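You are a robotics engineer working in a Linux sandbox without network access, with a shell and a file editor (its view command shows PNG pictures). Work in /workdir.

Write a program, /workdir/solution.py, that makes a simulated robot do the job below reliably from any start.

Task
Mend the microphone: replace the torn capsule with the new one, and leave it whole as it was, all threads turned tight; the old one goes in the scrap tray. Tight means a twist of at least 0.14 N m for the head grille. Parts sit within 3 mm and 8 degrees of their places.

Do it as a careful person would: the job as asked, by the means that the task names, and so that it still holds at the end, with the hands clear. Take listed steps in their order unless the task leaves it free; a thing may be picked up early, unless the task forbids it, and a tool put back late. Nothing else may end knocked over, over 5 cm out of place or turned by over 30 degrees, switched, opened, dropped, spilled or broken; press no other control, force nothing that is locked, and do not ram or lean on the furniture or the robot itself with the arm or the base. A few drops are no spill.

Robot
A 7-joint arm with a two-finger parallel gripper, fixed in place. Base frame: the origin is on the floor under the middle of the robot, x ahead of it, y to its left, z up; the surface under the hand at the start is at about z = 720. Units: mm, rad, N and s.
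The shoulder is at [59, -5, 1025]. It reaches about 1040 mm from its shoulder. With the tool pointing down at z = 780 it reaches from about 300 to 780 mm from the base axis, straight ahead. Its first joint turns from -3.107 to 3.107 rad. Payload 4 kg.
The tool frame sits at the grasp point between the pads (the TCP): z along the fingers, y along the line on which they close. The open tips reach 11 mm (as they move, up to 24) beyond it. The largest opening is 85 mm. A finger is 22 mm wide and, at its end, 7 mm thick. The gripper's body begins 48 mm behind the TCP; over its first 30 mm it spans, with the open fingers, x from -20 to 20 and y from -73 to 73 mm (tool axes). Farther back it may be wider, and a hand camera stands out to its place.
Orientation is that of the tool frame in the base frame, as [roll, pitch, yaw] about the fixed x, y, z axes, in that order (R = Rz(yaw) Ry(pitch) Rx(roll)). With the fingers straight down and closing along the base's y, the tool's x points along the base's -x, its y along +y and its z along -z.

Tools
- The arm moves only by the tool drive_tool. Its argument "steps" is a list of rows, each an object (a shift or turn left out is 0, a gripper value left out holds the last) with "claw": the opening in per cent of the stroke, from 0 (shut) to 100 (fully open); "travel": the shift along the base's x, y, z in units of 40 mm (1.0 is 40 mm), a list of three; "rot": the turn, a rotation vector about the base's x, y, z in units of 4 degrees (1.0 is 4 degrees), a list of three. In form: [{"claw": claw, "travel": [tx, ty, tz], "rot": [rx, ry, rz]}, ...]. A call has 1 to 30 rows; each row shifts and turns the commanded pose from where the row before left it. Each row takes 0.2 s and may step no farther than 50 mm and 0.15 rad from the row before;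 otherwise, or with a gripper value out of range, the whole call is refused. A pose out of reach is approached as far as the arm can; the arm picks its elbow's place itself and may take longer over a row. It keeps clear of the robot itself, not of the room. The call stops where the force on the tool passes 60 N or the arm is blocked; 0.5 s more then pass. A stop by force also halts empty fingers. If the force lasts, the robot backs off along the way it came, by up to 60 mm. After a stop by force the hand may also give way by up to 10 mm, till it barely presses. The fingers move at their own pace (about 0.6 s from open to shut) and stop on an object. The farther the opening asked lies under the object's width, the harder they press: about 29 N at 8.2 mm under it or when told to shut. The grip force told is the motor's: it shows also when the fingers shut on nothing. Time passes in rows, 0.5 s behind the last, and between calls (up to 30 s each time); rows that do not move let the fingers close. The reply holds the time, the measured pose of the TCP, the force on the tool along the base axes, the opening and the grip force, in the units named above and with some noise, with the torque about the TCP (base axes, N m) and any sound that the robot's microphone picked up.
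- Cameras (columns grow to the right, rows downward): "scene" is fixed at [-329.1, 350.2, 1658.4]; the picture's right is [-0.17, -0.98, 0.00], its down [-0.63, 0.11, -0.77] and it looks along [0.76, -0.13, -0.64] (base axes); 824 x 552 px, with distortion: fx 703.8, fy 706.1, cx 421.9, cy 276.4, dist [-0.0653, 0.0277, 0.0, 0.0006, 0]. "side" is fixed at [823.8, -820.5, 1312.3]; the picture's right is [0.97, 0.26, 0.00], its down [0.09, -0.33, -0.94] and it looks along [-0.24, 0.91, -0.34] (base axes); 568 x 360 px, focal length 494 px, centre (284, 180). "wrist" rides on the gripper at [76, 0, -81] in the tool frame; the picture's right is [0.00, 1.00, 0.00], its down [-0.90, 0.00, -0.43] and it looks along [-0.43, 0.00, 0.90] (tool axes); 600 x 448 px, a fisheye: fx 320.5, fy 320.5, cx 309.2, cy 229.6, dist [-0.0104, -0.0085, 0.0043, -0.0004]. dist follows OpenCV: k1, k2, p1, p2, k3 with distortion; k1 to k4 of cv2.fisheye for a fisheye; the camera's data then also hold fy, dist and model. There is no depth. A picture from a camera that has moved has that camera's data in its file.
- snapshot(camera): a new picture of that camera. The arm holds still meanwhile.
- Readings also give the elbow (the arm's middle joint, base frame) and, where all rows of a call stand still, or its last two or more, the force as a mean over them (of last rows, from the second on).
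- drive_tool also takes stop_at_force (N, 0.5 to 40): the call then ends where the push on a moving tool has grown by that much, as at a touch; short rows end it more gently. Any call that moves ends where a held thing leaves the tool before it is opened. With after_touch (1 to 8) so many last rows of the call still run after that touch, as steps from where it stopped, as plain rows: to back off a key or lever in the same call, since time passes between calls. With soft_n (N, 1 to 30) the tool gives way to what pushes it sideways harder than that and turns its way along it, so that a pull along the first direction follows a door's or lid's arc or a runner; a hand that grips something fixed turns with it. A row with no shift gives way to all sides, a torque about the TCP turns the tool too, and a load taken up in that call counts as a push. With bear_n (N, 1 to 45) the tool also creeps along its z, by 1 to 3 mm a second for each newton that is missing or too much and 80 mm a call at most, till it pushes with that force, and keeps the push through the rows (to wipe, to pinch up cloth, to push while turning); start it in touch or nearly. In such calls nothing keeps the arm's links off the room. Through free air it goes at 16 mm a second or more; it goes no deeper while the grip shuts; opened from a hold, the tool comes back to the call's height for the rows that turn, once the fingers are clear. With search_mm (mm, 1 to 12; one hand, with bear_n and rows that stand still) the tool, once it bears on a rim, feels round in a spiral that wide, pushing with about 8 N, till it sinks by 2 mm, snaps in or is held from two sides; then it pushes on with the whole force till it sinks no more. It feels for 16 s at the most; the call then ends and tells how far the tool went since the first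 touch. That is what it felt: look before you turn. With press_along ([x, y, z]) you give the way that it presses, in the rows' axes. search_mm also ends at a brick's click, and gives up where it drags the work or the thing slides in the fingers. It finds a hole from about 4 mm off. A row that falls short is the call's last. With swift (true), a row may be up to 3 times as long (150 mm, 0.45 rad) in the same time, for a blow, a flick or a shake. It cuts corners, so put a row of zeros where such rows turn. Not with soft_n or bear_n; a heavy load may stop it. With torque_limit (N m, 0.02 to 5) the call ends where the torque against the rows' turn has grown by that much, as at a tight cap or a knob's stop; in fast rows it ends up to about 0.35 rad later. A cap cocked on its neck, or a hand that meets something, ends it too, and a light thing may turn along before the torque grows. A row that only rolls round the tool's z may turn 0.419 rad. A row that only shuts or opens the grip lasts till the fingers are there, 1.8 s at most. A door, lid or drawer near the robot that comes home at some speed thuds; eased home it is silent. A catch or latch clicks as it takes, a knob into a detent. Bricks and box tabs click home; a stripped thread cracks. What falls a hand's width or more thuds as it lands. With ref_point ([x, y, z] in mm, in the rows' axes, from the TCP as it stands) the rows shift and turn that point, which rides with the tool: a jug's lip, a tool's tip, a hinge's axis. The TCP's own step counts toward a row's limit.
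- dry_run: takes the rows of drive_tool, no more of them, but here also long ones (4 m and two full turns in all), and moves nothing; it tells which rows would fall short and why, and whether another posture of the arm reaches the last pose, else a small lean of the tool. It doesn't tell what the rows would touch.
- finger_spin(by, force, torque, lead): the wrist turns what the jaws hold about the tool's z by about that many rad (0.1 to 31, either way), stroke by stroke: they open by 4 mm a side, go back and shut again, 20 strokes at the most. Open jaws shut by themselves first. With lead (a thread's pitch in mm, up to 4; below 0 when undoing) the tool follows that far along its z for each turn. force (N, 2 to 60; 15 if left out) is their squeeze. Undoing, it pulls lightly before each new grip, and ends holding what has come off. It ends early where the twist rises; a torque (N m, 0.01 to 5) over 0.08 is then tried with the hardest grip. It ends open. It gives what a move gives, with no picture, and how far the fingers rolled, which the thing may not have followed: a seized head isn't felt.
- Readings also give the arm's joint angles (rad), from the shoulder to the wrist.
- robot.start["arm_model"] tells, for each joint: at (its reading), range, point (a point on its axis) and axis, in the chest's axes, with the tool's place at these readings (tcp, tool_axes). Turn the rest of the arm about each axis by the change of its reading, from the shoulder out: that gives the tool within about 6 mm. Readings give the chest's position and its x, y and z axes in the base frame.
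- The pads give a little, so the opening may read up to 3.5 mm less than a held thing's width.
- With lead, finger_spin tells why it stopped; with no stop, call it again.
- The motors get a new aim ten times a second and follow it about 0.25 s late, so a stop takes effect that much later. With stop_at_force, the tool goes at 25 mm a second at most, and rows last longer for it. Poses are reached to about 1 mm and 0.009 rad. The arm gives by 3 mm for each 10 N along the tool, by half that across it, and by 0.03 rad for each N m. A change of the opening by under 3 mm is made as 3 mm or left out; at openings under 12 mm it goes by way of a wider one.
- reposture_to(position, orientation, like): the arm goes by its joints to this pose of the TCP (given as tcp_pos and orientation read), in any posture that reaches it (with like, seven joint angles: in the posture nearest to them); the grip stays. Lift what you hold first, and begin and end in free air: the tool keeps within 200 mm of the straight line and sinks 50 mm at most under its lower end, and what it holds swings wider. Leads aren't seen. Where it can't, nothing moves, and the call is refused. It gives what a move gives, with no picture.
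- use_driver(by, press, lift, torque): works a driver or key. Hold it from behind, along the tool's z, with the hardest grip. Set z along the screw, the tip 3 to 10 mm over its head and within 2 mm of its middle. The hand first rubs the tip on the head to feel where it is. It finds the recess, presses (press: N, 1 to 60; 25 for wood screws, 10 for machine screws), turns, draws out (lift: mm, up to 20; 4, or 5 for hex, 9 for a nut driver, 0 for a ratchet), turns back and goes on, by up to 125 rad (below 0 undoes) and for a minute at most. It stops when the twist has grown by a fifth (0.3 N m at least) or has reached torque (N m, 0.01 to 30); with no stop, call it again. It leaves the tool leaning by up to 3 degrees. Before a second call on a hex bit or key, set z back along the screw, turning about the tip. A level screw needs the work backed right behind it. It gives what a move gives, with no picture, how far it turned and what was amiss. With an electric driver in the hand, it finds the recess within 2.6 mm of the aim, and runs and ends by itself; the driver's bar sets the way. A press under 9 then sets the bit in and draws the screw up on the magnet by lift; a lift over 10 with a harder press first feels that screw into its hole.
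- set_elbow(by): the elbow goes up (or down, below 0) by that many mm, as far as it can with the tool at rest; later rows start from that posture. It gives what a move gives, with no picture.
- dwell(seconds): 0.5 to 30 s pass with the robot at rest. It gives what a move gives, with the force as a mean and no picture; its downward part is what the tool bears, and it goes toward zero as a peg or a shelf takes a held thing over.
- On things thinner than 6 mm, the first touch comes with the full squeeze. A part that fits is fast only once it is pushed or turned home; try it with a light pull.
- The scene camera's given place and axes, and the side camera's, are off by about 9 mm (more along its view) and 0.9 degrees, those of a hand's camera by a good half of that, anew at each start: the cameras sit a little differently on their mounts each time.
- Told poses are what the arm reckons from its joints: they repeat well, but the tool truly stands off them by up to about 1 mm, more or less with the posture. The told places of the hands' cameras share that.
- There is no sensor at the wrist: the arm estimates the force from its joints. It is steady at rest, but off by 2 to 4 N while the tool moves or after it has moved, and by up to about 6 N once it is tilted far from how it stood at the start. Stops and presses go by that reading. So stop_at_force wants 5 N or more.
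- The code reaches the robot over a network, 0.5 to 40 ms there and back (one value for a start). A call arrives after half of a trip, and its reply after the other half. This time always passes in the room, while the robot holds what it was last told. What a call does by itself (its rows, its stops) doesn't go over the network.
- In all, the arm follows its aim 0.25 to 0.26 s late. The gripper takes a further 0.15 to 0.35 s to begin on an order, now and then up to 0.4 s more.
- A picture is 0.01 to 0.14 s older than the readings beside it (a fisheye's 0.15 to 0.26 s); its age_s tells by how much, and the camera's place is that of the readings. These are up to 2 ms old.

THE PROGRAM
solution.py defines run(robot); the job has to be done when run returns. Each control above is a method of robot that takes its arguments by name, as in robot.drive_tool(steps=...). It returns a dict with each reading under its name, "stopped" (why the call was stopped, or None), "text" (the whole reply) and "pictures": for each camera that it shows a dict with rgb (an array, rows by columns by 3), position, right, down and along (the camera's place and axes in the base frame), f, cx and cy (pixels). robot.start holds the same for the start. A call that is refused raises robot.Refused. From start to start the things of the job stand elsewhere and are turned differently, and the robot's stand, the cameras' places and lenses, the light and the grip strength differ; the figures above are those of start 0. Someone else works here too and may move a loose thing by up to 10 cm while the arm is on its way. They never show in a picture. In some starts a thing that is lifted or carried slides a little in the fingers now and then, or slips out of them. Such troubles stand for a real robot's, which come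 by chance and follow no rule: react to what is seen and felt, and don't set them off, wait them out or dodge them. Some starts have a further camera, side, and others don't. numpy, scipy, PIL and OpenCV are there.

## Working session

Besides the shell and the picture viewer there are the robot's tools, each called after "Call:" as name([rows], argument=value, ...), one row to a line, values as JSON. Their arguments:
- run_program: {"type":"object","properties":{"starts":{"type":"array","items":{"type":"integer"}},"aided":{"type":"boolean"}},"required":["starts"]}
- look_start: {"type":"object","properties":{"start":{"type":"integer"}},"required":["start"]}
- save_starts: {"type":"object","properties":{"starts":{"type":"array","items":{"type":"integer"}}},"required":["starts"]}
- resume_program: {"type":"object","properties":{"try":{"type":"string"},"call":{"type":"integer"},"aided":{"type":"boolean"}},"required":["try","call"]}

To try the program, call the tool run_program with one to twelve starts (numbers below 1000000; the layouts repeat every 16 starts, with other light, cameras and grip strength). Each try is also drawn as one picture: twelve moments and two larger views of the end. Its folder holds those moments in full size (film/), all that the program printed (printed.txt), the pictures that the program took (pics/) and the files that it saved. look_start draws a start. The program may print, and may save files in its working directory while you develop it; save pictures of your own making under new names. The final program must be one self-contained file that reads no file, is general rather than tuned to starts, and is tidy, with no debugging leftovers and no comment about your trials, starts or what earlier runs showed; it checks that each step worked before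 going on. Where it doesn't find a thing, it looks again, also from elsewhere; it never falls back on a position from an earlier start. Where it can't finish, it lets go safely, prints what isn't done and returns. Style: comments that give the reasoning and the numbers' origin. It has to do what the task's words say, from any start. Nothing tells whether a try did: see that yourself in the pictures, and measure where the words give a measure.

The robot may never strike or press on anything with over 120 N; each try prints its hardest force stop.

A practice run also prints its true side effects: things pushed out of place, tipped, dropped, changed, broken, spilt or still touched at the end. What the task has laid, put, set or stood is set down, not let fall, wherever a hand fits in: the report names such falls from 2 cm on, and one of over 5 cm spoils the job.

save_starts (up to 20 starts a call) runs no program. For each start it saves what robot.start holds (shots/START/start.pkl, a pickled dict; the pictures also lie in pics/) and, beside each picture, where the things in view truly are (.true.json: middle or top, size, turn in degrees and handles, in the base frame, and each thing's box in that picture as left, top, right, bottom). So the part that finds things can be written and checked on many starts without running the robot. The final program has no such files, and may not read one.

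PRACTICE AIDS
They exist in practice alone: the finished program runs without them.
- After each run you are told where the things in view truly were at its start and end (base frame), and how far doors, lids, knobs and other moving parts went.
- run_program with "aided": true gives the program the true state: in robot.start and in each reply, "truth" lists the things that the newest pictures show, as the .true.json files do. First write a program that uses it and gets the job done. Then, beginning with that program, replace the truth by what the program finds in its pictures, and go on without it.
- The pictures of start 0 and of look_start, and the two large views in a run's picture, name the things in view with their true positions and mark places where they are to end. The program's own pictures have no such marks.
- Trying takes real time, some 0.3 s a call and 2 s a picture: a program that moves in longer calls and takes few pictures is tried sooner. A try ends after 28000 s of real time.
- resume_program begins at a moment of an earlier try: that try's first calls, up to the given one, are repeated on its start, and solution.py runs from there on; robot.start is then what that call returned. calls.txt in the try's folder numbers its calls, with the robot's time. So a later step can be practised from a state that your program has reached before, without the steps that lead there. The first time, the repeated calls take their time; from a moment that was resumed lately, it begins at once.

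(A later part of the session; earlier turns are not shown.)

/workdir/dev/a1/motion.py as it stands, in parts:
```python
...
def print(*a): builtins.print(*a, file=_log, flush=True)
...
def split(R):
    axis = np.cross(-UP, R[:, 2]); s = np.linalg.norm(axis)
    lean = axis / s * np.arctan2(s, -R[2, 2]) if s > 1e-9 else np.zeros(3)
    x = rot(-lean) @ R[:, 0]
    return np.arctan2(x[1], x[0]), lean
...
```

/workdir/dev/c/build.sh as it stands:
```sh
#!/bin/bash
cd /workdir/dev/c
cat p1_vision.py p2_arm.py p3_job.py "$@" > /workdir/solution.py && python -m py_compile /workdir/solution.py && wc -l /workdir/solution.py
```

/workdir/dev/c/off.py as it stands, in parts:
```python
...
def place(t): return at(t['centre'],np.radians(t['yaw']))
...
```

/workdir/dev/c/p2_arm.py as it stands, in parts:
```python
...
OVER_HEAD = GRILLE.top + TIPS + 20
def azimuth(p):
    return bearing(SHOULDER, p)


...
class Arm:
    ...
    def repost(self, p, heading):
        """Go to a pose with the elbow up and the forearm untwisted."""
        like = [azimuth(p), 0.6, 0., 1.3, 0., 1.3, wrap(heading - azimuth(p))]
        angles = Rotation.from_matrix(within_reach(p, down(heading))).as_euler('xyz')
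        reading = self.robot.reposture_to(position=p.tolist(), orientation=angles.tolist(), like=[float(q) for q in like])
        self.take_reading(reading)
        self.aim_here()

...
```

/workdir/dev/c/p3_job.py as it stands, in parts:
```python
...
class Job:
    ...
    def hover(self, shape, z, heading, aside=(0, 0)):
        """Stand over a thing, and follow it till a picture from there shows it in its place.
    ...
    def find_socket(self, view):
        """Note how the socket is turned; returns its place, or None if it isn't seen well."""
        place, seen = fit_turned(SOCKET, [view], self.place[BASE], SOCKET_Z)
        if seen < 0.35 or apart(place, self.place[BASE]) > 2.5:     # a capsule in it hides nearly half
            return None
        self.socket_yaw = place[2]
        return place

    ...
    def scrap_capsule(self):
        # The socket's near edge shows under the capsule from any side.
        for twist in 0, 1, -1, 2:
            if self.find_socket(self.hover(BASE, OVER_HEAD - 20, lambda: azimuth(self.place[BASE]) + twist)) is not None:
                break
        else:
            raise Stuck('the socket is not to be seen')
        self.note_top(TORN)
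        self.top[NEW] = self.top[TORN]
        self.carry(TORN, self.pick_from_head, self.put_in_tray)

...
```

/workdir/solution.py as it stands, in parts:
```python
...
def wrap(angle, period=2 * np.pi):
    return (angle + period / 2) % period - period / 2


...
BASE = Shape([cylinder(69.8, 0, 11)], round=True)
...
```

Call:
run_program(starts=[107,108,109,110,111,112,113,114,115,116,117,118], aided=false)

```text
start 107: the program ran to its end; ended at 702 s after 369 calls; force stops 0; side effects: none; picture: runs/045_start107/film.png
truly, at the start (base frame, mm): capsule middle [653.0, 73.0, 761.0], turned -45.0 degrees; head grille middle [568.0, 200.0, 875.0], turned -45.0 degrees; scrap tray top [469.0, 363.0, 736.0], turned -45.0 degrees; announcer microphone middle [568.0, 200.0, 795.0], turned -45.0 degrees; blue work board middle [547.0, 179.0, 733.0], turned -45.0 degrees; scrap tray middle [469.0, 363.0, 743.0], turned -45.0 degrees
truly, at the end (base frame, mm): capsule middle [568.0, 201.0, 873.0], turned -45.0 degrees; head grille middle [568.0, 201.0, 875.0], turned -111.0 degrees; torn capsule middle [470.0, 363.0, 759.0], turned -48.0 degrees; scrap tray top [469.0, 363.0, 736.0], turned -45.0 degrees; announcer microphone middle [568.0, 201.0, 795.0], turned -45.0 degrees; blue work board middle [547.0, 179.0, 733.0], turned -45.0 degrees; scrap tray middle [469.0, 363.0, 743.0], turned -45.0 degrees; microphone leaflet middle [826.0, 411.0, 853.0], turned -31.0 degrees
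The microphone is mended.

start 108: the program ran to its end; ended at 650 s after 332 calls; force stops 0; side effects: none; picture: runs/045_start108/film.png
truly, at the start (base frame, mm): capsule middle [688.0, 108.0, 761.0], turned -45.0 degrees; head grille middle [603.0, 235.0, 875.0], turned -45.0 degrees; scrap tray top [504.0, 398.0, 736.0], turned -45.0 degrees; scrap tray middle [504.0, 398.0, 743.0], turned -45.0 degrees
truly, at the end (base frame, mm): capsule middle [604.0, 235.0, 873.0], turned -45.0 degrees; head grille middle [604.0, 235.0, 875.0], turned -111.0 degrees; torn capsule middle [505.0, 398.0, 759.0], turned -48.0 degrees; scrap tray top [505.0, 398.0, 736.0], turned -45.0 degrees; announcer microphone middle [604.0, 235.0, 795.0], turned -45.0 degrees; blue work board middle [582.0, 214.0, 733.0], turned -45.0 degrees; scrap tray middle [505.0, 398.0, 743.0], turned -45.0 degrees; microphone leaflet middle [864.0, 397.0, 853.0], turned -41.0 degrees
The microphone is mended.

start 109: the program ran to its end; ended at 658 s after 324 calls; force stops 0; side effects: none; picture: runs/045_start109/film.png
truly, at the start (base frame, mm): capsule middle [759.0, 108.0, 761.0], turned -45.0 degrees; head grille middle [674.0, 235.0, 875.0], turned -45.0 degrees; scrap tray top [575.0, 398.0, 736.0], turned -45.0 degrees
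truly, at the end (base frame, mm): capsule middle [672.0, 236.0, 873.0], turned -45.0 degrees; head grille middle [672.0, 236.0, 875.0], turned -98.0 degrees; torn capsule middle [573.0, 398.0, 759.0], turned -53.0 degrees; scrap tray top [575.0, 399.0, 736.0], turned -45.0 degrees; announcer microphone middle [672.0, 236.0, 795.0], turned -45.0 degrees; blue work board middle [652.0, 214.0, 733.0], turned -45.0 degrees; scrap tray middle [575.0, 399.0, 743.0], turned -45.0 degrees; microphone leaflet middle [856.0, 467.0, 853.0], turned -42.0 degrees
The microphone is mended.

start 110: the program ran to its end; ended at 661 s after 335 calls; force stops 0; side effects: none; picture: runs/045_start110/film.png
truly, at the start (base frame, mm): capsule middle [723.0, 144.0, 761.0], turned -45.0 degrees; head grille middle [638.0, 271.0, 875.0], turned -45.0 degrees; scrap tray top [539.0, 434.0, 736.0], turned -45.0 degrees
truly, at the end (base frame, mm): capsule middle [639.0, 272.0, 873.0], turned -45.0 degrees; head grille middle [639.0, 272.0, 875.0], turned -115.0 degrees; torn capsule middle [540.0, 435.0, 759.0], turned -48.0 degrees; scrap tray top [540.0, 434.0, 736.0], turned -45.0 degrees; announcer microphone middle [639.0, 272.0, 795.0], turned -46.0 degrees; blue work board middle [617.0, 250.0, 733.0], turned -45.0 degrees; scrap tray middle [540.0, 434.0, 743.0], turned -45.0 degrees; microphone leaflet middle [894.0, 457.0, 853.0], turned -48.0 degrees
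The microphone is mended.

start 111: the program ran to its end; ended at 654 s after 330 calls; force stops 0; side effects: none; picture: runs/045_start111/film.png
truly, at the start (base frame, mm): capsule middle [688.0, 38.0, 761.0], turned -45.0 degrees; head grille middle [603.0, 165.0, 875.0], turned -45.0 degrees; scrap tray top [504.0, 327.0, 736.0], turned -45.0 degrees
truly, at the end (base frame, mm): capsule middle [603.0, 166.0, 873.0], turned -45.0 degrees; head grille middle [603.0, 166.0, 875.0], turned -107.0 degrees; torn capsule middle [504.0, 329.0, 759.0], turned -54.0 degrees; scrap tray top [504.0, 328.0, 736.0], turned -45.0 degrees; announcer microphone middle [603.0, 166.0, 795.0], turned -45.0 degrees; blue work board middle [582.0, 144.0, 733.0], turned -45.0 degrees; scrap tray middle [504.0, 328.0, 743.0], turned -45.0 degrees; microphone leaflet middle [786.0, 401.0, 853.0], turned -55.0 degrees
The microphone is mended.

start 112: the program ran to its end; ended at 643 s after 310 calls; force stops 0; side effects: none; picture: runs/045_start112/film.png
truly, at the start (base frame, mm): capsule middle [653.0, 73.0, 761.0], turned -45.0 degrees; head grille middle [568.0, 200.0, 875.0], turned -45.0 degrees; scrap tray top [469.0, 363.0, 736.0], turned -45.0 degrees; announcer microphone middle [568.0, 200.0, 795.0], turned -45.0 degrees
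truly, at the end (base frame, mm): capsule middle [568.0, 200.0, 873.0], turned -46.0 degrees; head grille middle [568.0, 200.0, 875.0], turned -127.0 degrees; torn capsule middle [469.0, 364.0, 759.0], turned -46.0 degrees; scrap tray top [469.0, 363.0, 736.0], turned -45.0 degrees; announcer microphone middle [568.0, 200.0, 795.0], turned -46.0 degrees; blue work board middle [547.0, 179.0, 733.0], turned -45.0 degrees; scrap tray middle [469.0, 363.0, 743.0], turned -45.0 degrees; microphone leaflet middle [721.0, 433.0, 853.0], turned -38.0 degrees
The microphone is mended.

start 113: the program ran to its end; ended at 640 s after 328 calls; force stops 0; side effects: none; picture: runs/045_start113/film.png
truly, at the start (base frame, mm): capsule middle [617.0, 108.0, 761.0], turned -45.0 degrees; head grille middle [532.0, 236.0, 875.0], turned -45.0 degrees; scrap tray top [433.0, 398.0, 736.0], turned -45.0 degrees; announcer microphone middle [532.0, 236.0, 795.0], turned -45.0 degrees; scrap tray middle [433.0, 398.0, 743.0], turned -45.0 degrees; blue work board middle [511.0, 214.0, 733.0], turned -45.0 degrees
truly, at the end (base frame, mm): capsule middle [533.0, 236.0, 873.0], turned -46.0 degrees; head grille middle [533.0, 236.0, 875.0], turned -111.0 degrees; torn capsule middle [434.0, 399.0, 759.0], turned -43.0 degrees; scrap tray top [434.0, 398.0, 736.0], turned -45.0 degrees; announcer microphone middle [533.0, 236.0, 795.0], turned -45.0 degrees; blue work board middle [511.0, 214.0, 733.0], turned -45.0 degrees; scrap tray middle [434.0, 398.0, 743.0], turned -45.0 degrees; microphone leaflet middle [781.0, 439.0, 853.0], turned -60.0 degrees
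The microphone is mended.

start 114: the program ran to its end; ended at 640 s after 325 calls; force stops 0; side effects: none; picture: runs/045_start114/film.png
truly, at the start (base frame, mm): capsule middle [794.0, 73.0, 761.0], turned -45.0 degrees; head grille middle [709.0, 200.0, 875.0], turned -45.0 degrees; scrap tray top [610.0, 363.0, 736.0], turned -45.0 degrees; scrap tray middle [610.0, 363.0, 743.0], turned -45.0 degrees; announcer microphone middle [709.0, 200.0, 795.0], turned -45.0 degrees; blue work board middle [688.0, 179.0, 733.0], turned -45.0 degrees
truly, at the end (base frame, mm): capsule middle [709.0, 200.0, 873.0], turned -45.0 degrees; head grille middle [709.0, 200.0, 875.0], turned -113.0 degrees; torn capsule middle [611.0, 364.0, 759.0], turned -57.0 degrees; scrap tray top [611.0, 364.0, 736.0], turned -45.0 degrees; announcer microphone middle [709.0, 200.0, 795.0], turned -45.0 degrees; blue work board middle [688.0, 179.0, 733.0], turned -45.0 degrees; microphone leaflet middle [950.0, 311.0, 853.0], turned -45.0 degrees; scrap tray middle [611.0, 364.0, 743.0], turned -45.0 degrees
The microphone is mended.

start 115: the program ran to its end; ended at 651 s after 329 calls; force stops 0; side effects: none; picture: runs/045_start115/film.png
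truly, at the start (base frame, mm): capsule middle [653.0, 73.0, 761.0], turned -45.0 degrees; head grille middle [568.0, 200.0, 875.0], turned -45.0 degrees; scrap tray top [469.0, 363.0, 736.0], turned -45.0 degrees; scrap tray middle [469.0, 363.0, 743.0], turned -45.0 degrees
truly, at the end (base frame, mm): capsule middle [568.0, 201.0, 873.0], turned -46.0 degrees; head grille middle [568.0, 201.0, 875.0], turned -127.0 degrees; torn capsule middle [470.0, 363.0, 759.0], turned -48.0 degrees; scrap tray top [469.0, 363.0, 736.0], turned -45.0 degrees; announcer microphone middle [568.0, 201.0, 795.0], turned -45.0 degrees; blue work board middle [547.0, 179.0, 733.0], turned -45.0 degrees; scrap tray middle [469.0, 363.0, 743.0], turned -45.0 degrees; microphone leaflet middle [755.0, 491.0, 853.0], turned -27.0 degrees
The microphone is mended.

start 116: the program ran to its end; ended at 742 s after 380 calls; force stops 0; side effects: none; picture: runs/045_start116/film.png
truly, at the start (base frame, mm): capsule middle [759.0, -33.0, 761.0], turned -45.0 degrees; head grille middle [674.0, 94.0, 875.0], turned -45.0 degrees; scrap tray top [575.0, 257.0, 736.0], turned -45.0 degrees
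truly, at the end (base frame, mm): capsule middle [673.0, 94.0, 873.0], turned -45.0 degrees; head grille middle [673.0, 94.0, 875.0], turned -104.0 degrees; torn capsule middle [575.0, 256.0, 759.0], turned -63.0 degrees; scrap tray top [575.0, 257.0, 736.0], turned -45.0 degrees; announcer microphone middle [673.0, 94.0, 795.0], turned -45.0 degrees; blue work board middle [652.0, 73.0, 733.0], turned -45.0 degrees; scrap tray middle [575.0, 257.0, 743.0], turned -45.0 degrees; microphone leaflet middle [951.0, 239.0, 853.0], turned -52.0 degrees
The microphone is mended.

start 117: the program ran to its end; ended at 705 s after 352 calls; force stops 0; side effects: none; picture: runs/045_start117/film.png
truly, at the start (base frame, mm): capsule middle [463.0, -460.0, 761.0], turned -90.0 degrees; head grille middle [493.0, -310.0, 875.0], turned -90.0 degrees; scrap tray top [538.0, -125.0, 736.0], turned -90.0 degrees; announcer microphone middle [493.0, -310.0, 795.0], turned -90.0 degrees; blue work board middle [463.0, -310.0, 733.0], turned -90.0 degrees
truly, at the end (base frame, mm): capsule middle [494.0, -311.0, 873.0], turned -90.0 degrees; head grille middle [494.0, -311.0, 875.0], turned -146.0 degrees; torn capsule middle [539.0, -127.0, 759.0], turned -105.0 degrees; scrap tray top [538.0, -125.0, 736.0], turned -90.0 degrees; announcer microphone middle [494.0, -311.0, 795.0], turned -90.0 degrees; blue work board middle [463.0, -310.0, 733.0], turned -90.0 degrees; scrap tray middle [538.0, -125.0, 743.0], turned -90.0 degrees; microphone leaflet middle [817.0, -315.0, 853.0], turned -98.0 degrees
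The microphone is mended.

start 118: the program ran to its end; ended at 674 s after 338 calls; force stops 0; side effects: none; picture: runs/045_start118/film.png
truly, at the start (base frame, mm): capsule middle [723.0, 2.0, 761.0], turned -45.0 degrees; head grille middle [639.0, 129.0, 875.0], turned -45.0 degrees; scrap tray top [540.0, 292.0, 736.0], turned -45.0 degrees; announcer microphone middle [639.0, 129.0, 795.0], turned -45.0 degrees; blue work board middle [617.0, 108.0, 733.0], turned -45.0 degrees; scrap tray middle [540.0, 292.0, 743.0], turned -45.0 degrees
truly, at the end (base frame, mm): capsule middle [638.0, 129.0, 873.0], turned -45.0 degrees; head grille middle [638.0, 129.0, 875.0], turned -103.0 degrees; torn capsule middle [538.0, 296.0, 759.0], turned -59.0 degrees; scrap tray top [539.0, 292.0, 736.0], turned -45.0 degrees; announcer microphone middle [638.0, 129.0, 795.0], turned -45.0 degrees; blue work board middle [617.0, 108.0, 733.0], turned -45.0 degrees; scrap tray middle [539.0, 292.0, 743.0], turned -45.0 degrees; microphone leaflet middle [902.0, 335.0, 853.0], turned -51.0 degrees
The microphone is mended.
```

```bash
cd /workdir/dev/c; python rep.py 045
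```

```text
045_start107 t702 Fxy4 n:57.3 n:57.2 H[-0.3,4.4,-0.3][0,-8]/0.92 n:57.3 n:52.0 +0.8 +0.0 p:51.4 +1.1 -0.2 h:42.6 s0.63 s0.01 -0.1 
045_start108 t650 Fxy6 n:57.5 n:52.0 +1.3 +0.0 p:51.3 +1.2 +0.1 h:42.8 s0.67 s0.03 +0.0 
045_start109 t658 Fxy5 n:57.4 n:52.0 +1.1 -0.1 p:51.5 +1.0 +0.0 h:42.8 s0.81 s0.04 +0.3 
045_start110 t660 Fxy6 n:57.3 n:52.1 +1.2 -0.1 p:51.1 +1.0 -0.1 h:42.6 s0.66 s0.12 +0.0 
045_start111 t654 Fxy5 n:57.6 n:51.9 +1.2 +0.1 p:51.1 +1.2 +0.2 h:42.5 s0.89 s0.08 +0.0 
045_start112 t642 Fxy5 n:57.7 n:51.9 +1.3 +0.0 p:51.2 +0.9 -0.3 h:42.4 s0.80 s0.29 -0.1 
045_start113 t640 Fxy5 H[-0.2,-3.6,-0.2][0,6]/0.98 n:56.8 n:51.8 +1.3 +0.2 p:51.4 +1.3 -0.1 h:43.2 s0.64 s0.08 +0.0 
045_start114 t640 Fxy6 H[-0.1,2.1,-0.1][0,-6]/0.90 n:56.8 n:52.0 +1.1 -0.2 p:51.4 +1.3 +0.0 h:42.6 s0.64 s0.00 -0.2 
045_start115 t651 Fxy6 n:57.4 H[0.1,0.1,-0.0][0,0]/0.83 n:51.7 +1.3 +0.3 p:51.4 +1.2 +0.1 h:42.7 s0.81 s0.28 +0.1 
045_start116 t742 Fxy7 n:57.5 n:57.9 n:57.9 n:57.7 n:58.1 n(0.9, 0):51.8 +0.9 +0.0 p:51.3 +1.4 +0.3 h:42.6 s0.68 s0.17 -0.4 
045_start117 t705 Fxy6 n:57.0 n:52.2 +1.1 -0.1 p:51.2 +1.0 -0.1 ! SLIP ! lift Slipped('a part has slipped out of the fingers') h:43.0 s0.65 s0.14 -0.1 
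045_start118 t674 Fxy6 n:57.5 n:51.8 +1.1 +0.1 search:True H[-1.4,0.1,-0.0][0,0]/0.76 p:47.8 +1.1 -0.1 h:42.5 s0.72 s0.22 +0.4 
```

```bash
cd /workdir/runs; f=045_start117/log.txt; n=$(grep -n "! SLIP" $f | head -1 | cut -d: -f1); sed -n "$((n-5)),$((n+3))p" $f | cut -c1-220; sed -n "$((n+3)),$((n+45))p" $f | grep -E "fit |grip " | cut -c1-120; grep -B30 "! SLIP" $f | grep "fit grille" | tail -1; echo; f=045_start118/log.txt; n=$(grep -n "foot 847.8" $f | head -1 | cut -d: -f1); sed -n "$((n-8)),$((n))p" $f | cut -c1-200
```

```text
 248 t482 sink<grip<pick_parked [381.0, -205.3, 781.6] h-0.07 F [ 0.7 -0.4  0.2] Mz 0.2 g 74.4 q3 0.02 {'stop_at_force': 9}  
 249 t484 jaws<grasp<grip [381.1, -205.3, 781.7] h-0.07 F [ 0.7 -0.3  0.4] Mz 0.19 g 53.2 q3 0.02   
   > grip head grille hold [-0.95 -0.14 49.69]
 250 t485 lift<pick_parked<carry [381.1, -205.3, 787.8] h-0.07 F [ 0.3  0.6 -0.9] Mz 0.14 g 53.2 q3 0.02   
 251 t487 rise<lift<pick_parked [379.9, -205.6, 862.4] h-0.07 F [ 0.1 -0.1 -0.3] Mz -0.06 g 42.8 q3 0.02  STOP in row 5: the held thing left the tool; the commande 
   ! SLIP
 252 pic25 rise<lift<pick_parked
 253 pic26 rise<lift<pick_parked
   ! lift Slipped('a part has slipped out of the fingers')
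   fit grille [ 375.22 -209.24    1.57] 0.87
   fit grille [ 500.7  -353.36    1.57] 0.12
   fit grille [ 511.27 -153.69    1.57] 0.15
   fit grille [ 375.58 -210.09    1.57] 0.66
 284 t535 jaws<grasp<grip [375.7, -210.0, 781.9] h-0.09 F [ 1.6 -0.2  0.5] Mz 0.17 g 53.2 q3 0.12   
   > grip head grille hold [-0.11  0.13 49.9 ]
   fit grille [ 380.6 -205.2   -0. ] 0.72

 239 pic26 hover<look_past<lower_into
   fit base [638.64 129.64   2.35] 1.00
   > fit_held [-1.43  0.11 -0.  ] [ 0. -0.] 0.76
 240 t450 lower_into<fit_on<carry [638.2, 131.3, 944.2] h1.42 F [ 0.9 -1.3  1. ] Mz -0.1 g 40.8 q3 -0.16   
 241 t453 lower_into<fit_on<carry [638.3, 131.2, 895.3] h1.42 F [-0.1 -1.   0.6] Mz -0.16 g 40.8 q3 -0.13 {'stop_at_force': 9}  
 242 t454 trim<lower_into<fit_on [638.4, 131.2, 896.4] h1.42 F [-0.6 -0.   1.6] Mz -0.09 g 40.8 q3 -0.13   
 243 t455 sink<touch<lower_into [638.4, 131.2, 896.4] h1.42 F [-0.5  0.2  1.5] Mz -0.1 g 40.8 q3 -0.13 {'stop_at_force': 9}  
 244 t458 touch<lower_into<fit_on [639.2, 131.1, 884.4] h1.42 F [ 0.1 -1.4  0.6] Mz -0.18 g 40.8 q3 -0.13 {'stop_at_force': 7} STOP in row 10: the force on the tool changed by as much  
   > lower_into pop screen (0, 0) foot 847.8 hold [-1.59 -0.02 36.6 ]
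```

```bash
cd /workdir/dev/c; ./build.sh; cd /workdir; grep -n -i -E "truth|open\(|debug|start [0-9]|trial|TODO|_p\(" solution.py; python - <<'E'
import ast,re
src=open('/workdir/solution.py').read(); t=ast.parse(src)
names=set()
for n in ast.walk(t):
    if isinstance(n,(ast.FunctionDef,ast.ClassDef)): names.add(n.name)
for n in t.body:
    if isinstance(n,ast.Assign): names|={x.id for x in n.targets if isinstance(x,ast.Name)}
print('used once:',[n for n in names if len(re.findall(r'\b%s\b'%n,src))<2])
print('long:',[i+1 for i,l in enumerate(src.split('\n')) if len(l)>120])
E
sed -n 85,160p solution.py
```

```text
1079 /workdir/solution.py
used once: []
long: [539, 997]
    round: bool = False
    seen: tuple = (-1, 999)     # only the outline between these heights is used
    edge: str = 'on blue'       # or 'blue' (blue inside) or 'light' (lighter inside)
    blur: float = 0.            # mm by which its edge may seem off, where that is more than a pixel

    @property
    def height(self):
        return max(solid[:, 2].max() for solid in self.solids)

    @property
    def radius(self):
        return max(np.hypot(solid[:, 0], solid[:, 1]).max() for solid in self.solids)


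@dataclass(frozen=True, eq=False)
class Part:
    """Something that the hand carries. From top on, the figures are heights in the base frame."""
    name: str
    shape: Shape
    width: float    # between the pads
    squeeze: float  # opening asked for to hold it
    grip: float     # height of the TCP over the part's foot
    top: float      # its top when it is home in the microphone
    seat: float     # its foot when it lies loose in its place
    inside: float   # a foot that is felt lower than this has gone in
    rim: float      # its foot when it has missed and stands on what surrounds its place
    over: float     # the top of what it passes over on the way there

    @property
    def slide(self):
        """How far it can slide down the pads and still hang between their tips."""
        return TIPS + (self.shape.height if self.shape.round else DISC_Z) - self.grip


# From the robot's description.
TABLE_Z = 720.
TIPS = 24.      # how far the shut fingertips reach beyond the TCP

# All that follows are the things' own dimensions. Where they stand is found in pictures.
BOARD_Z = TABLE_Z + 12
BLOCK_SEAT_Z = BOARD_Z + 6  # foot of the new capsule in the slot of its block
TRAY_FLOOR_Z = BOARD_Z + 4
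RING_Z = BOARD_Z + 118      # top of the microphone's threaded ring
SOCKET_Z = RING_Z + 8.6     # top of the frame round the capsule's slot
THREAD_PITCH = 1.5
THREAD_LENGTH = 6 * np.pi   # three turns from loose to tight

BLUE_FIELD = (509.5, 309.5)     # the board inside its wooden edging
BOARD = Shape([box(*BLUE_FIELD, 0, 0)], edge='blue')
BASE = Shape([cylinder(69.8, 0, 11)], round=True)
SOCKET = Shape([box(26, 16, 0, 0)], edge='light')
BLOCK = Shape([box(60.4, 39.8, 0, 14.8)])
TRAY = Shape([np.vstack([box(101.5, 101.5, 0, 0)] + [cylinder(10.5, 21, 21) + corner for corner in box(90, 90, 0, 0)])])

# A capsule is a disc on edge, on a saddle, on a tab that goes into a 13 x 6 slot.
DISC_Z = 30.
CAPSULE = Shape([cylinder(15.8, -5.1, 5.1)[:, [0, 2, 1]] + UP * DISC_Z, box(17.8, 10.2, 8, 18), box(11.8, 4, 0, 8)])

# The edges of the two round parts are rounded off, so their outlines begin above the foot.
# The grille narrows a little from its collar up, and its bright wires mirror the blue.
MESH = Shape([np.vstack([cylinder(27.5, 1.6, 1.6), cylinder(27, 71.5, 71.5)])], round=True, blur=1.2)
FOAM = Shape([cylinder(21, 1, 51)], round=True)

# 9 mm under the width gives the full squeeze; the light pop screen gets about half of that.
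# Capsules are held by the rim, so that nothing touches the diaphragm.
# The grille may come to rest a turn higher on its thread, so its mark "inside" lies near the rim.
NEW = Part('new capsule', CAPSULE, width=32, squeeze=22, grip=36, top=RING_Z + 46,
           seat=RING_Z + 2, inside=RING_Z + 4.4, rim=RING_Z + 8, over=SOCKET_Z)
TORN = replace(NEW, name='torn capsule', seat=RING_Z + 0.5)     # it sits pushed home
SCREEN = Part('pop screen', FOAM, width=42, squeeze=38, grip=36, top=RING_Z + 53,
              seat=RING_Z + 1.3, inside=RING_Z + 2.6, rim=RING_Z + 4.5, over=NEW.top)
GRILLE = Part('head grille', MESH, width=54, squeeze=45, grip=50, top=RING_Z + 61,
              seat=RING_Z - 7.2, inside=RING_Z - 2.5, rim=RING_Z - 0.5, over=SCREEN.top)


# ---------------------------------------------------------------- seeing
```

```bash
cd /workdir/dev/c; sed -n '539p;997p' /workdir/solution.py; python - <<'E'
def edit(f, pairs):
    p=open(f).read()
    for a,b in pairs:
        assert p.count(a)==1,(f,a,p.count(a))
        p=p.replace(a,b)
    open(f,'w').write(p)
edit('p2_arm.py',[
('''        like = [azimuth(p), 0.6, 0., 1.3, 0., 1.3, wrap(heading - azimuth(p))]
''','''        like = np.array([azimuth(p), 0.6, 0., 1.3, 0., 1.3, wrap(heading - azimuth(p))])
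'''),
('''like=[float(q) for q in like])''','''like=like.tolist())'''),
])
edit('p3_job.py',[
('''            if self.find_socket(self.hover(BASE, OVER_HEAD - 20, lambda: azimuth(self.place[BASE]) + twist)) is not None:
''','''            view = self.hover(BASE, OVER_HEAD - 20, lambda: azimuth(self.place[BASE]) + twist)
            if self.find_socket(view) is not None:
'''),
])
E
./build.sh; awk 'length>120' /workdir/solution.py; tail -28 /workdir/solution.py; md5sum /workdir/solution.py
```

```text
        reading = self.robot.reposture_to(position=p.tolist(), orientation=angles.tolist(), like=[float(q) for q in like])
            if self.find_socket(self.hover(BASE, OVER_HEAD - 20, lambda: azimuth(self.place[BASE]) + twist)) is not None:
1080 /workdir/solution.py
            self.set_down(spot, BOARD_Z, self.clear_heading(spot, BOARD_Z + self.held.grip, None))
        if arm.gap > 5:     # shut fingertips may rest on something, and open only once they are up
            arm.jaws(85)
        arm.rise(CRUISE + 10)
        arm.jaws(85)


def run(robot):
    job = Job(robot)
    steps = [('find the things on the board', job.survey),
             ('unscrew the head grille', job.remove_grille),
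             ('take off the pop screen', job.remove_screen),
             ('put the torn capsule in the scrap tray', job.scrap_capsule),
             ('fit the new capsule', job.fit_capsule),
             ('put the pop screen back', job.refit_screen),
             ('screw the head grille on tight', job.refit_grille)]
    troubles = (Stuck, Slipped, robot.Refused)
    try:
        while steps:
            steps[0][1]()
            steps.pop(0)
        print('The microphone is mended.')
    except troubles as trouble:
        print(f'Stopped: {trouble}. Not done: ' + '; '.join(name for name, _ in steps) + '.')
    try:
        job.stand_clear()
    except troubles as trouble:
        print(f'The hand could not stand clear: {trouble}.')
c1b7fcb43220a8e87a9da9c4d8f7a207  /workdir/solution.py
```

Call:
run_program(starts=[119,120,121,122,123,124,125,126,127,128,129,130], aided=false)

```text
start 119: the program ran to its end; ended at 598 s after 384 calls; force stops 0; side effects: mic grille on the floor; picture: runs/046_start119/film.png
truly, at the start (base frame, mm): capsule middle [723.0, 73.0, 761.0], turned -45.0 degrees; head grille middle [638.0, 200.0, 875.0], turned -45.0 degrees; scrap tray top [539.0, 363.0, 736.0], turned -45.0 degrees; announcer microphone middle [638.0, 200.0, 795.0], turned -45.0 degrees; blue work board middle [617.0, 179.0, 733.0], turned -45.0 degrees
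truly, at the end (base frame, mm): capsule middle [723.0, 73.0, 761.0], turned -45.0 degrees; pop screen middle [639.0, 200.0, 877.0], turned -45.0 degrees; head grille middle [70.0, 440.0, 36.0], turned 102.0 degrees; scrap tray top [539.0, 363.0, 736.0], turned -45.0 degrees; announcer microphone middle [639.0, 200.0, 795.0], turned -45.0 degrees; blue work board middle [617.0, 179.0, 733.0], turned -45.0 degrees; microphone leaflet middle [782.0, 424.0, 853.0], turned -45.0 degrees; red synthesiser plug middle [958.0, -51.0, 727.0], turned -45.0 degrees; scrap tray middle [539.0, 363.0, 743.0], turned -45.0 degrees; red synthesiser plug middle [988.0, -81.0, 727.0], turned -45.0 degrees
Stopped: the head grille does not stay in the fingers. Not done: unscrew the head grille; take off the pop screen; put the torn capsule in the scrap tray; fit the new capsule; put the pop screen back; screw the head grille on tight.

start 120: the program ran to its end; ended at 664 s after 338 calls; force stops 0; side effects: none; picture: runs/046_start120/film.png
truly, at the start (base frame, mm): capsule middle [688.0, 179.0, 761.0], turned -45.0 degrees; head grille middle [603.0, 306.0, 875.0], turned -45.0 degrees; scrap tray top [504.0, 469.0, 736.0], turned -45.0 degrees; scrap tray middle [504.0, 469.0, 743.0], turned -45.0 degrees; announcer microphone middle [603.0, 306.0, 795.0], turned -45.0 degrees
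truly, at the end (base frame, mm): capsule middle [603.0, 306.0, 873.0], turned -45.0 degrees; head grille middle [603.0, 306.0, 875.0], turned -127.0 degrees; torn capsule middle [504.0, 469.0, 759.0], turned -44.0 degrees; scrap tray top [505.0, 469.0, 736.0], turned -45.0 degrees; announcer microphone middle [603.0, 306.0, 795.0], turned -45.0 degrees; blue work board middle [582.0, 285.0, 733.0], turned -45.0 degrees; scrap tray middle [505.0, 469.0, 743.0], turned -45.0 degrees; microphone leaflet middle [844.0, 457.0, 853.0], turned -49.0 degrees
The microphone is mended.

start 121: the program ran to its end; ended at 645 s after 331 calls; force stops 0; side effects: none; picture: runs/046_start121/film.png
truly, at the start (base frame, mm): capsule middle [723.0, 214.0, 761.0], turned -45.0 degrees; head grille middle [638.0, 342.0, 875.0], turned -45.0 degrees; scrap tray top [539.0, 504.0, 736.0], turned -45.0 degrees
truly, at the end (base frame, mm): capsule middle [639.0, 341.0, 873.0], turned -45.0 degrees; head grille middle [639.0, 341.0, 875.0], turned -121.0 degrees; torn capsule middle [539.0, 505.0, 759.0], turned -44.0 degrees; scrap tray top [540.0, 505.0, 736.0], turned -45.0 degrees; announcer microphone middle [639.0, 341.0, 795.0], turned -45.0 degrees; blue work board middle [617.0, 320.0, 733.0], turned -45.0 degrees; scrap tray middle [540.0, 505.0, 743.0], turned -45.0 degrees; microphone leaflet middle [819.0, 583.0, 853.0], turned -54.0 degrees
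The microphone is mended.

start 122: the program ran to its end; ended at 670 s after 340 calls; force stops 0; side effects: none; picture: runs/046_start122/film.png
truly, at the start (base frame, mm): capsule middle [759.0, 38.0, 761.0], turned -45.0 degrees; head grille middle [674.0, 165.0, 875.0], turned -45.0 degrees; scrap tray top [575.0, 328.0, 736.0], turned -45.0 degrees
truly, at the end (base frame, mm): capsule middle [674.0, 164.0, 873.0], turned -45.0 degrees; head grille middle [674.0, 164.0, 875.0], turned -104.0 degrees; torn capsule middle [575.0, 327.0, 759.0], turned -58.0 degrees; scrap tray top [575.0, 328.0, 736.0], turned -45.0 degrees; announcer microphone middle [674.0, 164.0, 795.0], turned -45.0 degrees; blue work board middle [653.0, 144.0, 733.0], turned -45.0 degrees; scrap tray middle [575.0, 328.0, 743.0], turned -45.0 degrees; microphone leaflet middle [900.0, 330.0, 853.0], turned -42.0 degrees
The microphone is mended.

start 123: the program ran to its end; ended at 654 s after 340 calls; force stops 0; side effects: none; picture: runs/046_start123/film.png
truly, at the start (base frame, mm): capsule middle [653.0, 73.0, 761.0], turned -45.0 degrees; head grille middle [568.0, 200.0, 875.0], turned -45.0 degrees; scrap tray top [469.0, 363.0, 736.0], turned -45.0 degrees; announcer microphone middle [568.0, 200.0, 795.0], turned -45.0 degrees; scrap tray middle [469.0, 363.0, 743.0], turned -45.0 degrees; blue work board middle [547.0, 179.0, 733.0], turned -45.0 degrees
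truly, at the end (base frame, mm): capsule middle [568.0, 201.0, 873.0], turned -45.0 degrees; head grille middle [568.0, 201.0, 875.0], turned -109.0 degrees; torn capsule middle [469.0, 363.0, 759.0], turned -48.0 degrees; scrap tray top [469.0, 363.0, 736.0], turned -45.0 degrees; announcer microphone middle [568.0, 201.0, 795.0], turned -45.0 degrees; blue work board middle [547.0, 179.0, 733.0], turned -45.0 degrees; scrap tray middle [469.0, 363.0, 743.0], turned -45.0 degrees; microphone leaflet middle [826.0, 411.0, 853.0], turned -31.0 degrees
The microphone is mended.

start 124: the program ran to its end; ended at 651 s after 325 calls; force stops 0; side effects: none; picture: runs/046_start124/film.png
truly, at the start (base frame, mm): capsule middle [688.0, 108.0, 761.0], turned -45.0 degrees; head grille middle [603.0, 235.0, 875.0], turned -45.0 degrees; scrap tray top [504.0, 398.0, 736.0], turned -45.0 degrees; announcer microphone middle [603.0, 235.0, 795.0], turned -45.0 degrees; blue work board middle [582.0, 214.0, 733.0], turned -45.0 degrees
truly, at the end (base frame, mm): capsule middle [604.0, 236.0, 873.0], turned -45.0 degrees; head grille middle [604.0, 236.0, 875.0], turned -112.0 degrees; torn capsule middle [505.0, 398.0, 759.0], turned -47.0 degrees; scrap tray top [505.0, 399.0, 736.0], turned -45.0 degrees; announcer microphone middle [604.0, 236.0, 795.0], turned -45.0 degrees; blue work board middle [582.0, 214.0, 733.0], turned -45.0 degrees; scrap tray middle [505.0, 399.0, 743.0], turned -45.0 degrees; microphone leaflet middle [864.0, 397.0, 853.0], turned -41.0 degrees
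The microphone is mended.

start 125: the program ran to its end; ended at 702 s after 358 calls; force stops 0; side effects: none; picture: runs/046_start125/film.png
truly, at the start (base frame, mm): capsule middle [759.0, 108.0, 761.0], turned -45.0 degrees; head grille middle [674.0, 236.0, 875.0], turned -45.0 degrees; scrap tray top [575.0, 398.0, 736.0], turned -45.0 degrees
truly, at the end (base frame, mm): capsule middle [675.0, 235.0, 873.0], turned -45.0 degrees; head grille middle [675.0, 235.0, 875.0], turned -112.0 degrees; torn capsule middle [575.0, 399.0, 759.0], turned -52.0 degrees; scrap tray top [576.0, 398.0, 736.0], turned -45.0 degrees; announcer microphone middle [675.0, 235.0, 795.0], turned -45.0 degrees; blue work board middle [653.0, 214.0, 733.0], turned -45.0 degrees; scrap tray middle [576.0, 398.0, 743.0], turned -45.0 degrees; microphone leaflet middle [856.0, 468.0, 853.0], turned -42.0 degrees
The microphone is mended.

start 126: the program ran to its end; ended at 690 s after 348 calls; force stops 0; side effects: none; picture: runs/046_start126/film.png
truly, at the start (base frame, mm): capsule middle [723.0, 144.0, 761.0], turned -45.0 degrees; head grille middle [638.0, 271.0, 875.0], turned -45.0 degrees; scrap tray top [539.0, 434.0, 736.0], turned -45.0 degrees
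truly, at the end (base frame, mm): capsule middle [640.0, 271.0, 873.0], turned -46.0 degrees; head grille middle [640.0, 271.0, 875.0], turned -108.0 degrees; torn capsule middle [541.0, 433.0, 759.0], turned -48.0 degrees; scrap tray top [540.0, 434.0, 736.0], turned -45.0 degrees; announcer microphone middle [640.0, 271.0, 795.0], turned -45.0 degrees; blue work board middle [618.0, 250.0, 733.0], turned -45.0 degrees; scrap tray middle [540.0, 434.0, 743.0], turned -45.0 degrees; microphone leaflet middle [894.0, 457.0, 853.0], turned -48.0 degrees
The microphone is mended.

start 127: the program ran to its end; ended at 680 s after 355 calls; force stops 0; side effects: none; picture: runs/046_start127/film.png
truly, at the start (base frame, mm): capsule middle [688.0, 37.0, 761.0], turned -45.0 degrees; head grille middle [603.0, 165.0, 875.0], turned -45.0 degrees; scrap tray top [504.0, 327.0, 736.0], turned -45.0 degrees; scrap tray middle [504.0, 327.0, 743.0], turned -45.0 degrees; announcer microphone middle [603.0, 165.0, 795.0], turned -45.0 degrees; blue work board middle [582.0, 144.0, 733.0], turned -45.0 degrees
truly, at the end (base frame, mm): capsule middle [604.0, 165.0, 873.0], turned -45.0 degrees; head grille middle [604.0, 165.0, 875.0], turned -115.0 degrees; torn capsule middle [505.0, 327.0, 759.0], turned -54.0 degrees; scrap tray top [505.0, 328.0, 736.0], turned -45.0 degrees; announcer microphone middle [604.0, 165.0, 795.0], turned -45.0 degrees; blue work board middle [582.0, 144.0, 733.0], turned -45.0 degrees; scrap tray middle [505.0, 328.0, 743.0], turned -45.0 degrees; microphone leaflet middle [786.0, 401.0, 853.0], turned -55.0 degrees
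The microphone is mended.

start 128: the program ran to its end; ended at 651 s after 331 calls; force stops 0; side effects: none; picture: runs/046_start128/film.png
truly, at the start (base frame, mm): capsule middle [653.0, 73.0, 761.0], turned -45.0 degrees; head grille middle [568.0, 200.0, 875.0], turned -45.0 degrees; scrap tray top [469.0, 363.0, 736.0], turned -45.0 degrees; announcer microphone middle [568.0, 200.0, 795.0], turned -45.0 degrees; blue work board middle [547.0, 179.0, 733.0], turned -45.0 degrees; scrap tray middle [469.0, 363.0, 743.0], turned -45.0 degrees
truly, at the end (base frame, mm): capsule middle [568.0, 201.0, 873.0], turned -44.0 degrees; head grille middle [568.0, 201.0, 875.0], turned -110.0 degrees; torn capsule middle [467.0, 366.0, 759.0], turned -48.0 degrees; scrap tray top [469.0, 363.0, 736.0], turned -45.0 degrees; announcer microphone middle [568.0, 201.0, 795.0], turned -45.0 degrees; blue work board middle [547.0, 179.0, 733.0], turned -45.0 degrees; scrap tray middle [469.0, 363.0, 743.0], turned -45.0 degrees; microphone leaflet middle [721.0, 433.0, 853.0], turned -38.0 degrees
The microphone is mended.

start 129: the program ran to its end; ended at 668 s after 329 calls; force stops 0; side effects: none; picture: runs/046_start129/film.png
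truly, at the start (base frame, mm): capsule middle [617.0, 108.0, 761.0], turned -45.0 degrees; head grille middle [532.0, 236.0, 875.0], turned -45.0 degrees; scrap tray top [433.0, 398.0, 736.0], turned -45.0 degrees; announcer microphone middle [532.0, 236.0, 795.0], turned -45.0 degrees; blue work board middle [511.0, 214.0, 733.0], turned -45.0 degrees
truly, at the end (base frame, mm): capsule middle [533.0, 236.0, 873.0], turned -46.0 degrees; head grille middle [533.0, 236.0, 875.0], turned -116.0 degrees; torn capsule middle [434.0, 398.0, 759.0], turned -44.0 degrees; scrap tray top [434.0, 398.0, 736.0], turned -45.0 degrees; announcer microphone middle [533.0, 236.0, 795.0], turned -45.0 degrees; blue work board middle [511.0, 214.0, 733.0], turned -45.0 degrees; scrap tray middle [434.0, 398.0, 743.0], turned -45.0 degrees; microphone leaflet middle [781.0, 439.0, 853.0], turned -60.0 degrees
The microphone is mended.

start 130: the program ran to its end; ended at 642 s after 324 calls; force stops 0; side effects: none; picture: runs/046_start130/film.png
truly, at the start (base frame, mm): capsule middle [794.0, 73.0, 761.0], turned -45.0 degrees; head grille middle [709.0, 200.0, 875.0], turned -45.0 degrees; scrap tray top [610.0, 363.0, 736.0], turned -45.0 degrees
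truly, at the end (base frame, mm): capsule middle [710.0, 200.0, 873.0], turned -45.0 degrees; head grille middle [710.0, 200.0, 875.0], turned -114.0 degrees; torn capsule middle [611.0, 363.0, 759.0], turned -56.0 degrees; scrap tray top [611.0, 363.0, 736.0], turned -45.0 degrees; announcer microphone middle [710.0, 200.0, 795.0], turned -45.0 degrees; blue work board middle [688.0, 179.0, 733.0], turned -45.0 degrees; microphone leaflet middle [950.0, 311.0, 853.0], turned -45.0 degrees; scrap tray middle [611.0, 363.0, 743.0], turned -45.0 degrees
The microphone is mended.
```

View /workdir/runs/046_start119/film.png

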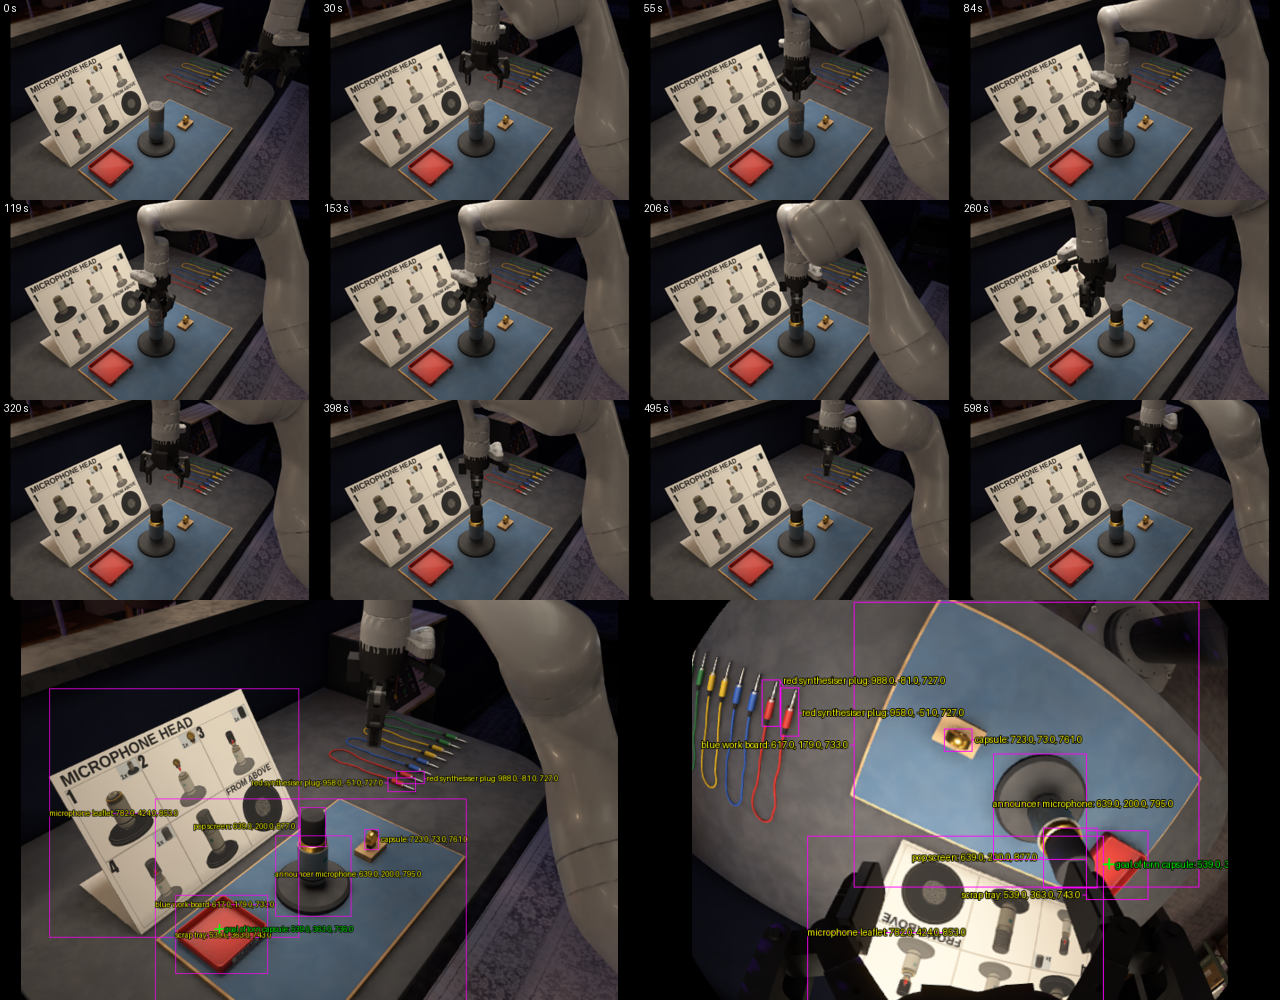

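```bash
cd /workdir/dev/c; sed -n 60,85p /workdir/runs/046_start119/calls.txt | tr '\n' ';'; cp /workdir/solution.py /workdir/dev/clean_046.py; ./build.sh debug.py
```

```text
60 146.7 s drive_tool;61 153.3 s drive_tool;62 156.6 s drive_tool;63 160.3 s drive_tool;64 161.9 s drive_tool;65 163.1 s drive_tool;66 166.2 s drive_tool;67 167.9 s drive_tool;68 169.1 s drive_tool;69 170.2 s drive_tool;70 173.6 s drive_tool;71 174.7 s drive_tool;72 174.8 s snapshot;73 175.9 s drive_tool;74 178.9 s drive_tool;75 180.0 s drive_tool;76 180.0 s snapshot;77 181.2 s drive_tool;78 184.1 s drive_tool;79 185.3 s drive_tool;80 185.3 s snapshot;81 186.5 s drive_tool;82 189.4 s drive_tool;83 190.6 s drive_tool;84 190.6 s snapshot;85 192.2 s drive_tool;1141 /workdir/solution.py
```

Call:
run_program(starts=[119], aided=true)

```text
start 119: the program ran to its end; ended at 671 s after 330 calls; force stops 0; side effects: none; picture: runs/047_start119/film.png
truly, at the start (base frame, mm): capsule middle [723.0, 73.0, 761.0], turned -45.0 degrees; head grille middle [638.0, 200.0, 875.0], turned -45.0 degrees; scrap tray top [539.0, 363.0, 736.0], turned -45.0 degrees; announcer microphone middle [638.0, 200.0, 795.0], turned -45.0 degrees; blue work board middle [617.0, 179.0, 733.0], turned -45.0 degrees
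truly, at the end (base frame, mm): capsule middle [639.0, 200.0, 873.0], turned -45.0 degrees; head grille middle [639.0, 200.0, 875.0], turned -110.0 degrees; torn capsule middle [540.0, 363.0, 759.0], turned -53.0 degrees; scrap tray top [540.0, 363.0, 736.0], turned -45.0 degrees; announcer microphone middle [639.0, 200.0, 795.0], turned -45.0 degrees; blue work board middle [617.0, 179.0, 733.0], turned -45.0 degrees; microphone leaflet middle [782.0, 424.0, 853.0], turned -45.0 degrees; scrap tray middle [540.0, 363.0, 743.0], turned -45.0 degrees
The microphone is mended.
```

```bash
cd /workdir/runs; f=047_start119/log.txt; n=$(grep -n "! SLIP" $f | head -1 | cut -d: -f1); sed -n "$((n-9)),$((n+3))p" $f | cut -c1-250
```

```text
sed: invalid option -- '9'
Usage: sed [OPTION]... {script-only-if-no-other-script} [input-file]...

  -n, --quiet, --silent
                 suppress automatic printing of pattern space
      --debug
                 annotate program execution
  -e script, --expression=script
                 add the script to the commands to be executed
  -f script-file, --file=script-file
                 add the contents of script-file to the commands to be executed
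  --follow-symlinks
                 follow symlinks when processing in place
  -i[SUFFIX], --in-place[=SUFFIX]
                 edit files in place (makes backup if SUFFIX supplied)
  -l N, --line-length=N
                 specify the desired line-wrap length for the 'l' command
  --posix
                 disable all GNU extensions.
  -E, -r, --regexp-extended
                 use extended regular expressions in the script
                 (for portability use POSIX -E).
  -s, --separate
                 consider files as separate rather than as a single,
                 continuous long stream.
      --sandbox
                 operate in sandbox mode (disable e/r/w commands).
  -u, --unbuffered
                 load minimal amounts of data from the input files and flush
                 the output buffers more often
  -z, --null-data
                 separate lines by NUL characters
      --help     display this help and exit
      --version  output version information and exit

If no -e, --expression, -f, or --file option is given, then the first
non-option argument is taken as the sed script to interpret.  All
remaining arguments are names of input files; if no input files are
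specified, then the standard input is read.

GNU sed home page: <https://www.gnu.org/software/sed/>.
General help using GNU software: <https://www.gnu.org/gethelp/>.
```

```bash
cd /workdir; cat > solution.py <<'E'
def run(robot):
    s = robot.start
    print(s['clock'], s['tcp_pos'], s['orientation'], s['wrist_force'], s['finger_gap'], s.get('finger_force'), s.get('stopped'), [l for l in s['text'].split('\n') if 'sound' in l])
    for i in range(2):
        r = robot.snapshot(camera='wrist'); r2 = robot.snapshot(camera='scene')
        print([(t['centre'], t['yaw'], t['tilt']) for t in r['truth'] + r2['truth'] if t['name'] == 'head grille'])
        robot.dwell(seconds=0.5)
E
```

```text
(no output)
```

Call:
resume_program(try="046_start119", call=66, aided=true)

```text
start 119: the program ran to its end; ended at 169 s after 6 calls; force stops 0; side effects: mic grille on the floor; picture: runs/048_start119/film.png
truly, at the start (base frame, mm): capsule middle [723.0, 73.0, 761.0], turned -45.0 degrees; head grille middle [638.0, 200.0, 875.0], turned -45.0 degrees; scrap tray top [539.0, 363.0, 736.0], turned -45.0 degrees; announcer microphone middle [638.0, 200.0, 795.0], turned -45.0 degrees; blue work board middle [617.0, 179.0, 733.0], turned -45.0 degrees
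truly, at the end (base frame, mm): capsule middle [723.0, 73.0, 761.0], turned -45.0 degrees; pop screen middle [639.0, 200.0, 877.0], turned -45.0 degrees; head grille middle [82.0, 434.0, 42.0], turned 100.0 degrees; scrap tray top [539.0, 363.0, 736.0], turned -45.0 degrees; announcer microphone middle [639.0, 200.0, 795.0], turned -45.0 degrees; blue work board middle [617.0, 179.0, 733.0], turned -45.0 degrees; scrap tray middle [539.0, 363.0, 743.0], turned -45.0 degrees; microphone leaflet middle [782.0, 424.0, 853.0], turned -45.0 degrees
166.2 [482.7, 191.7, 1008.7] [3.133, -0.003, 0.677] [-0.1, 1.1, 0.0] 45.0 0.1 stopped in row 13: the held thing left the tool; the commanded pose is now the measured one []
[([384.0, 182.0, 759.0], -94.0, 100), ([376.0, 170.0, 759.0], -91.0, 112)]
[([128.0, 371.0, 49.0], 34.0, 126), ([89.0, 406.0, 65.0], 41.0, 167)]
```

Call:
resume_program(try="046_start119", call=67, aided=true)

```text
start 119: the program ran to its end; ended at 170 s after 6 calls; force stops 0; side effects: mic grille on the floor; picture: runs/049_start119/film.png
truly, at the start (base frame, mm): capsule middle [723.0, 73.0, 761.0], turned -45.0 degrees; head grille middle [638.0, 200.0, 875.0], turned -45.0 degrees; scrap tray top [539.0, 363.0, 736.0], turned -45.0 degrees; announcer microphone middle [638.0, 200.0, 795.0], turned -45.0 degrees; blue work board middle [617.0, 179.0, 733.0], turned -45.0 degrees
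truly, at the end (base frame, mm): capsule middle [723.0, 73.0, 761.0], turned -45.0 degrees; pop screen middle [639.0, 200.0, 877.0], turned -45.0 degrees; head grille middle [70.0, 440.0, 36.0], turned 102.0 degrees; scrap tray top [539.0, 363.0, 736.0], turned -45.0 degrees; announcer microphone middle [639.0, 200.0, 795.0], turned -45.0 degrees; blue work board middle [617.0, 179.0, 733.0], turned -45.0 degrees; scrap tray middle [539.0, 363.0, 743.0], turned -45.0 degrees; microphone leaflet middle [782.0, 424.0, 853.0], turned -45.0 degrees
167.9 [482.8, 191.7, 1008.8] [3.133, -0.003, 0.677] [0.1, 1.0, 0.4] 84.9 0.1 None []
[([70.0, 465.0, 45.0], 72.0, 142), ([76.0, 461.0, 45.0], 77.0, 146)]
[([70.0, 440.0, 37.0], 102.0, 180), ([70.0, 440.0, 37.0], 102.0, 180)]
```

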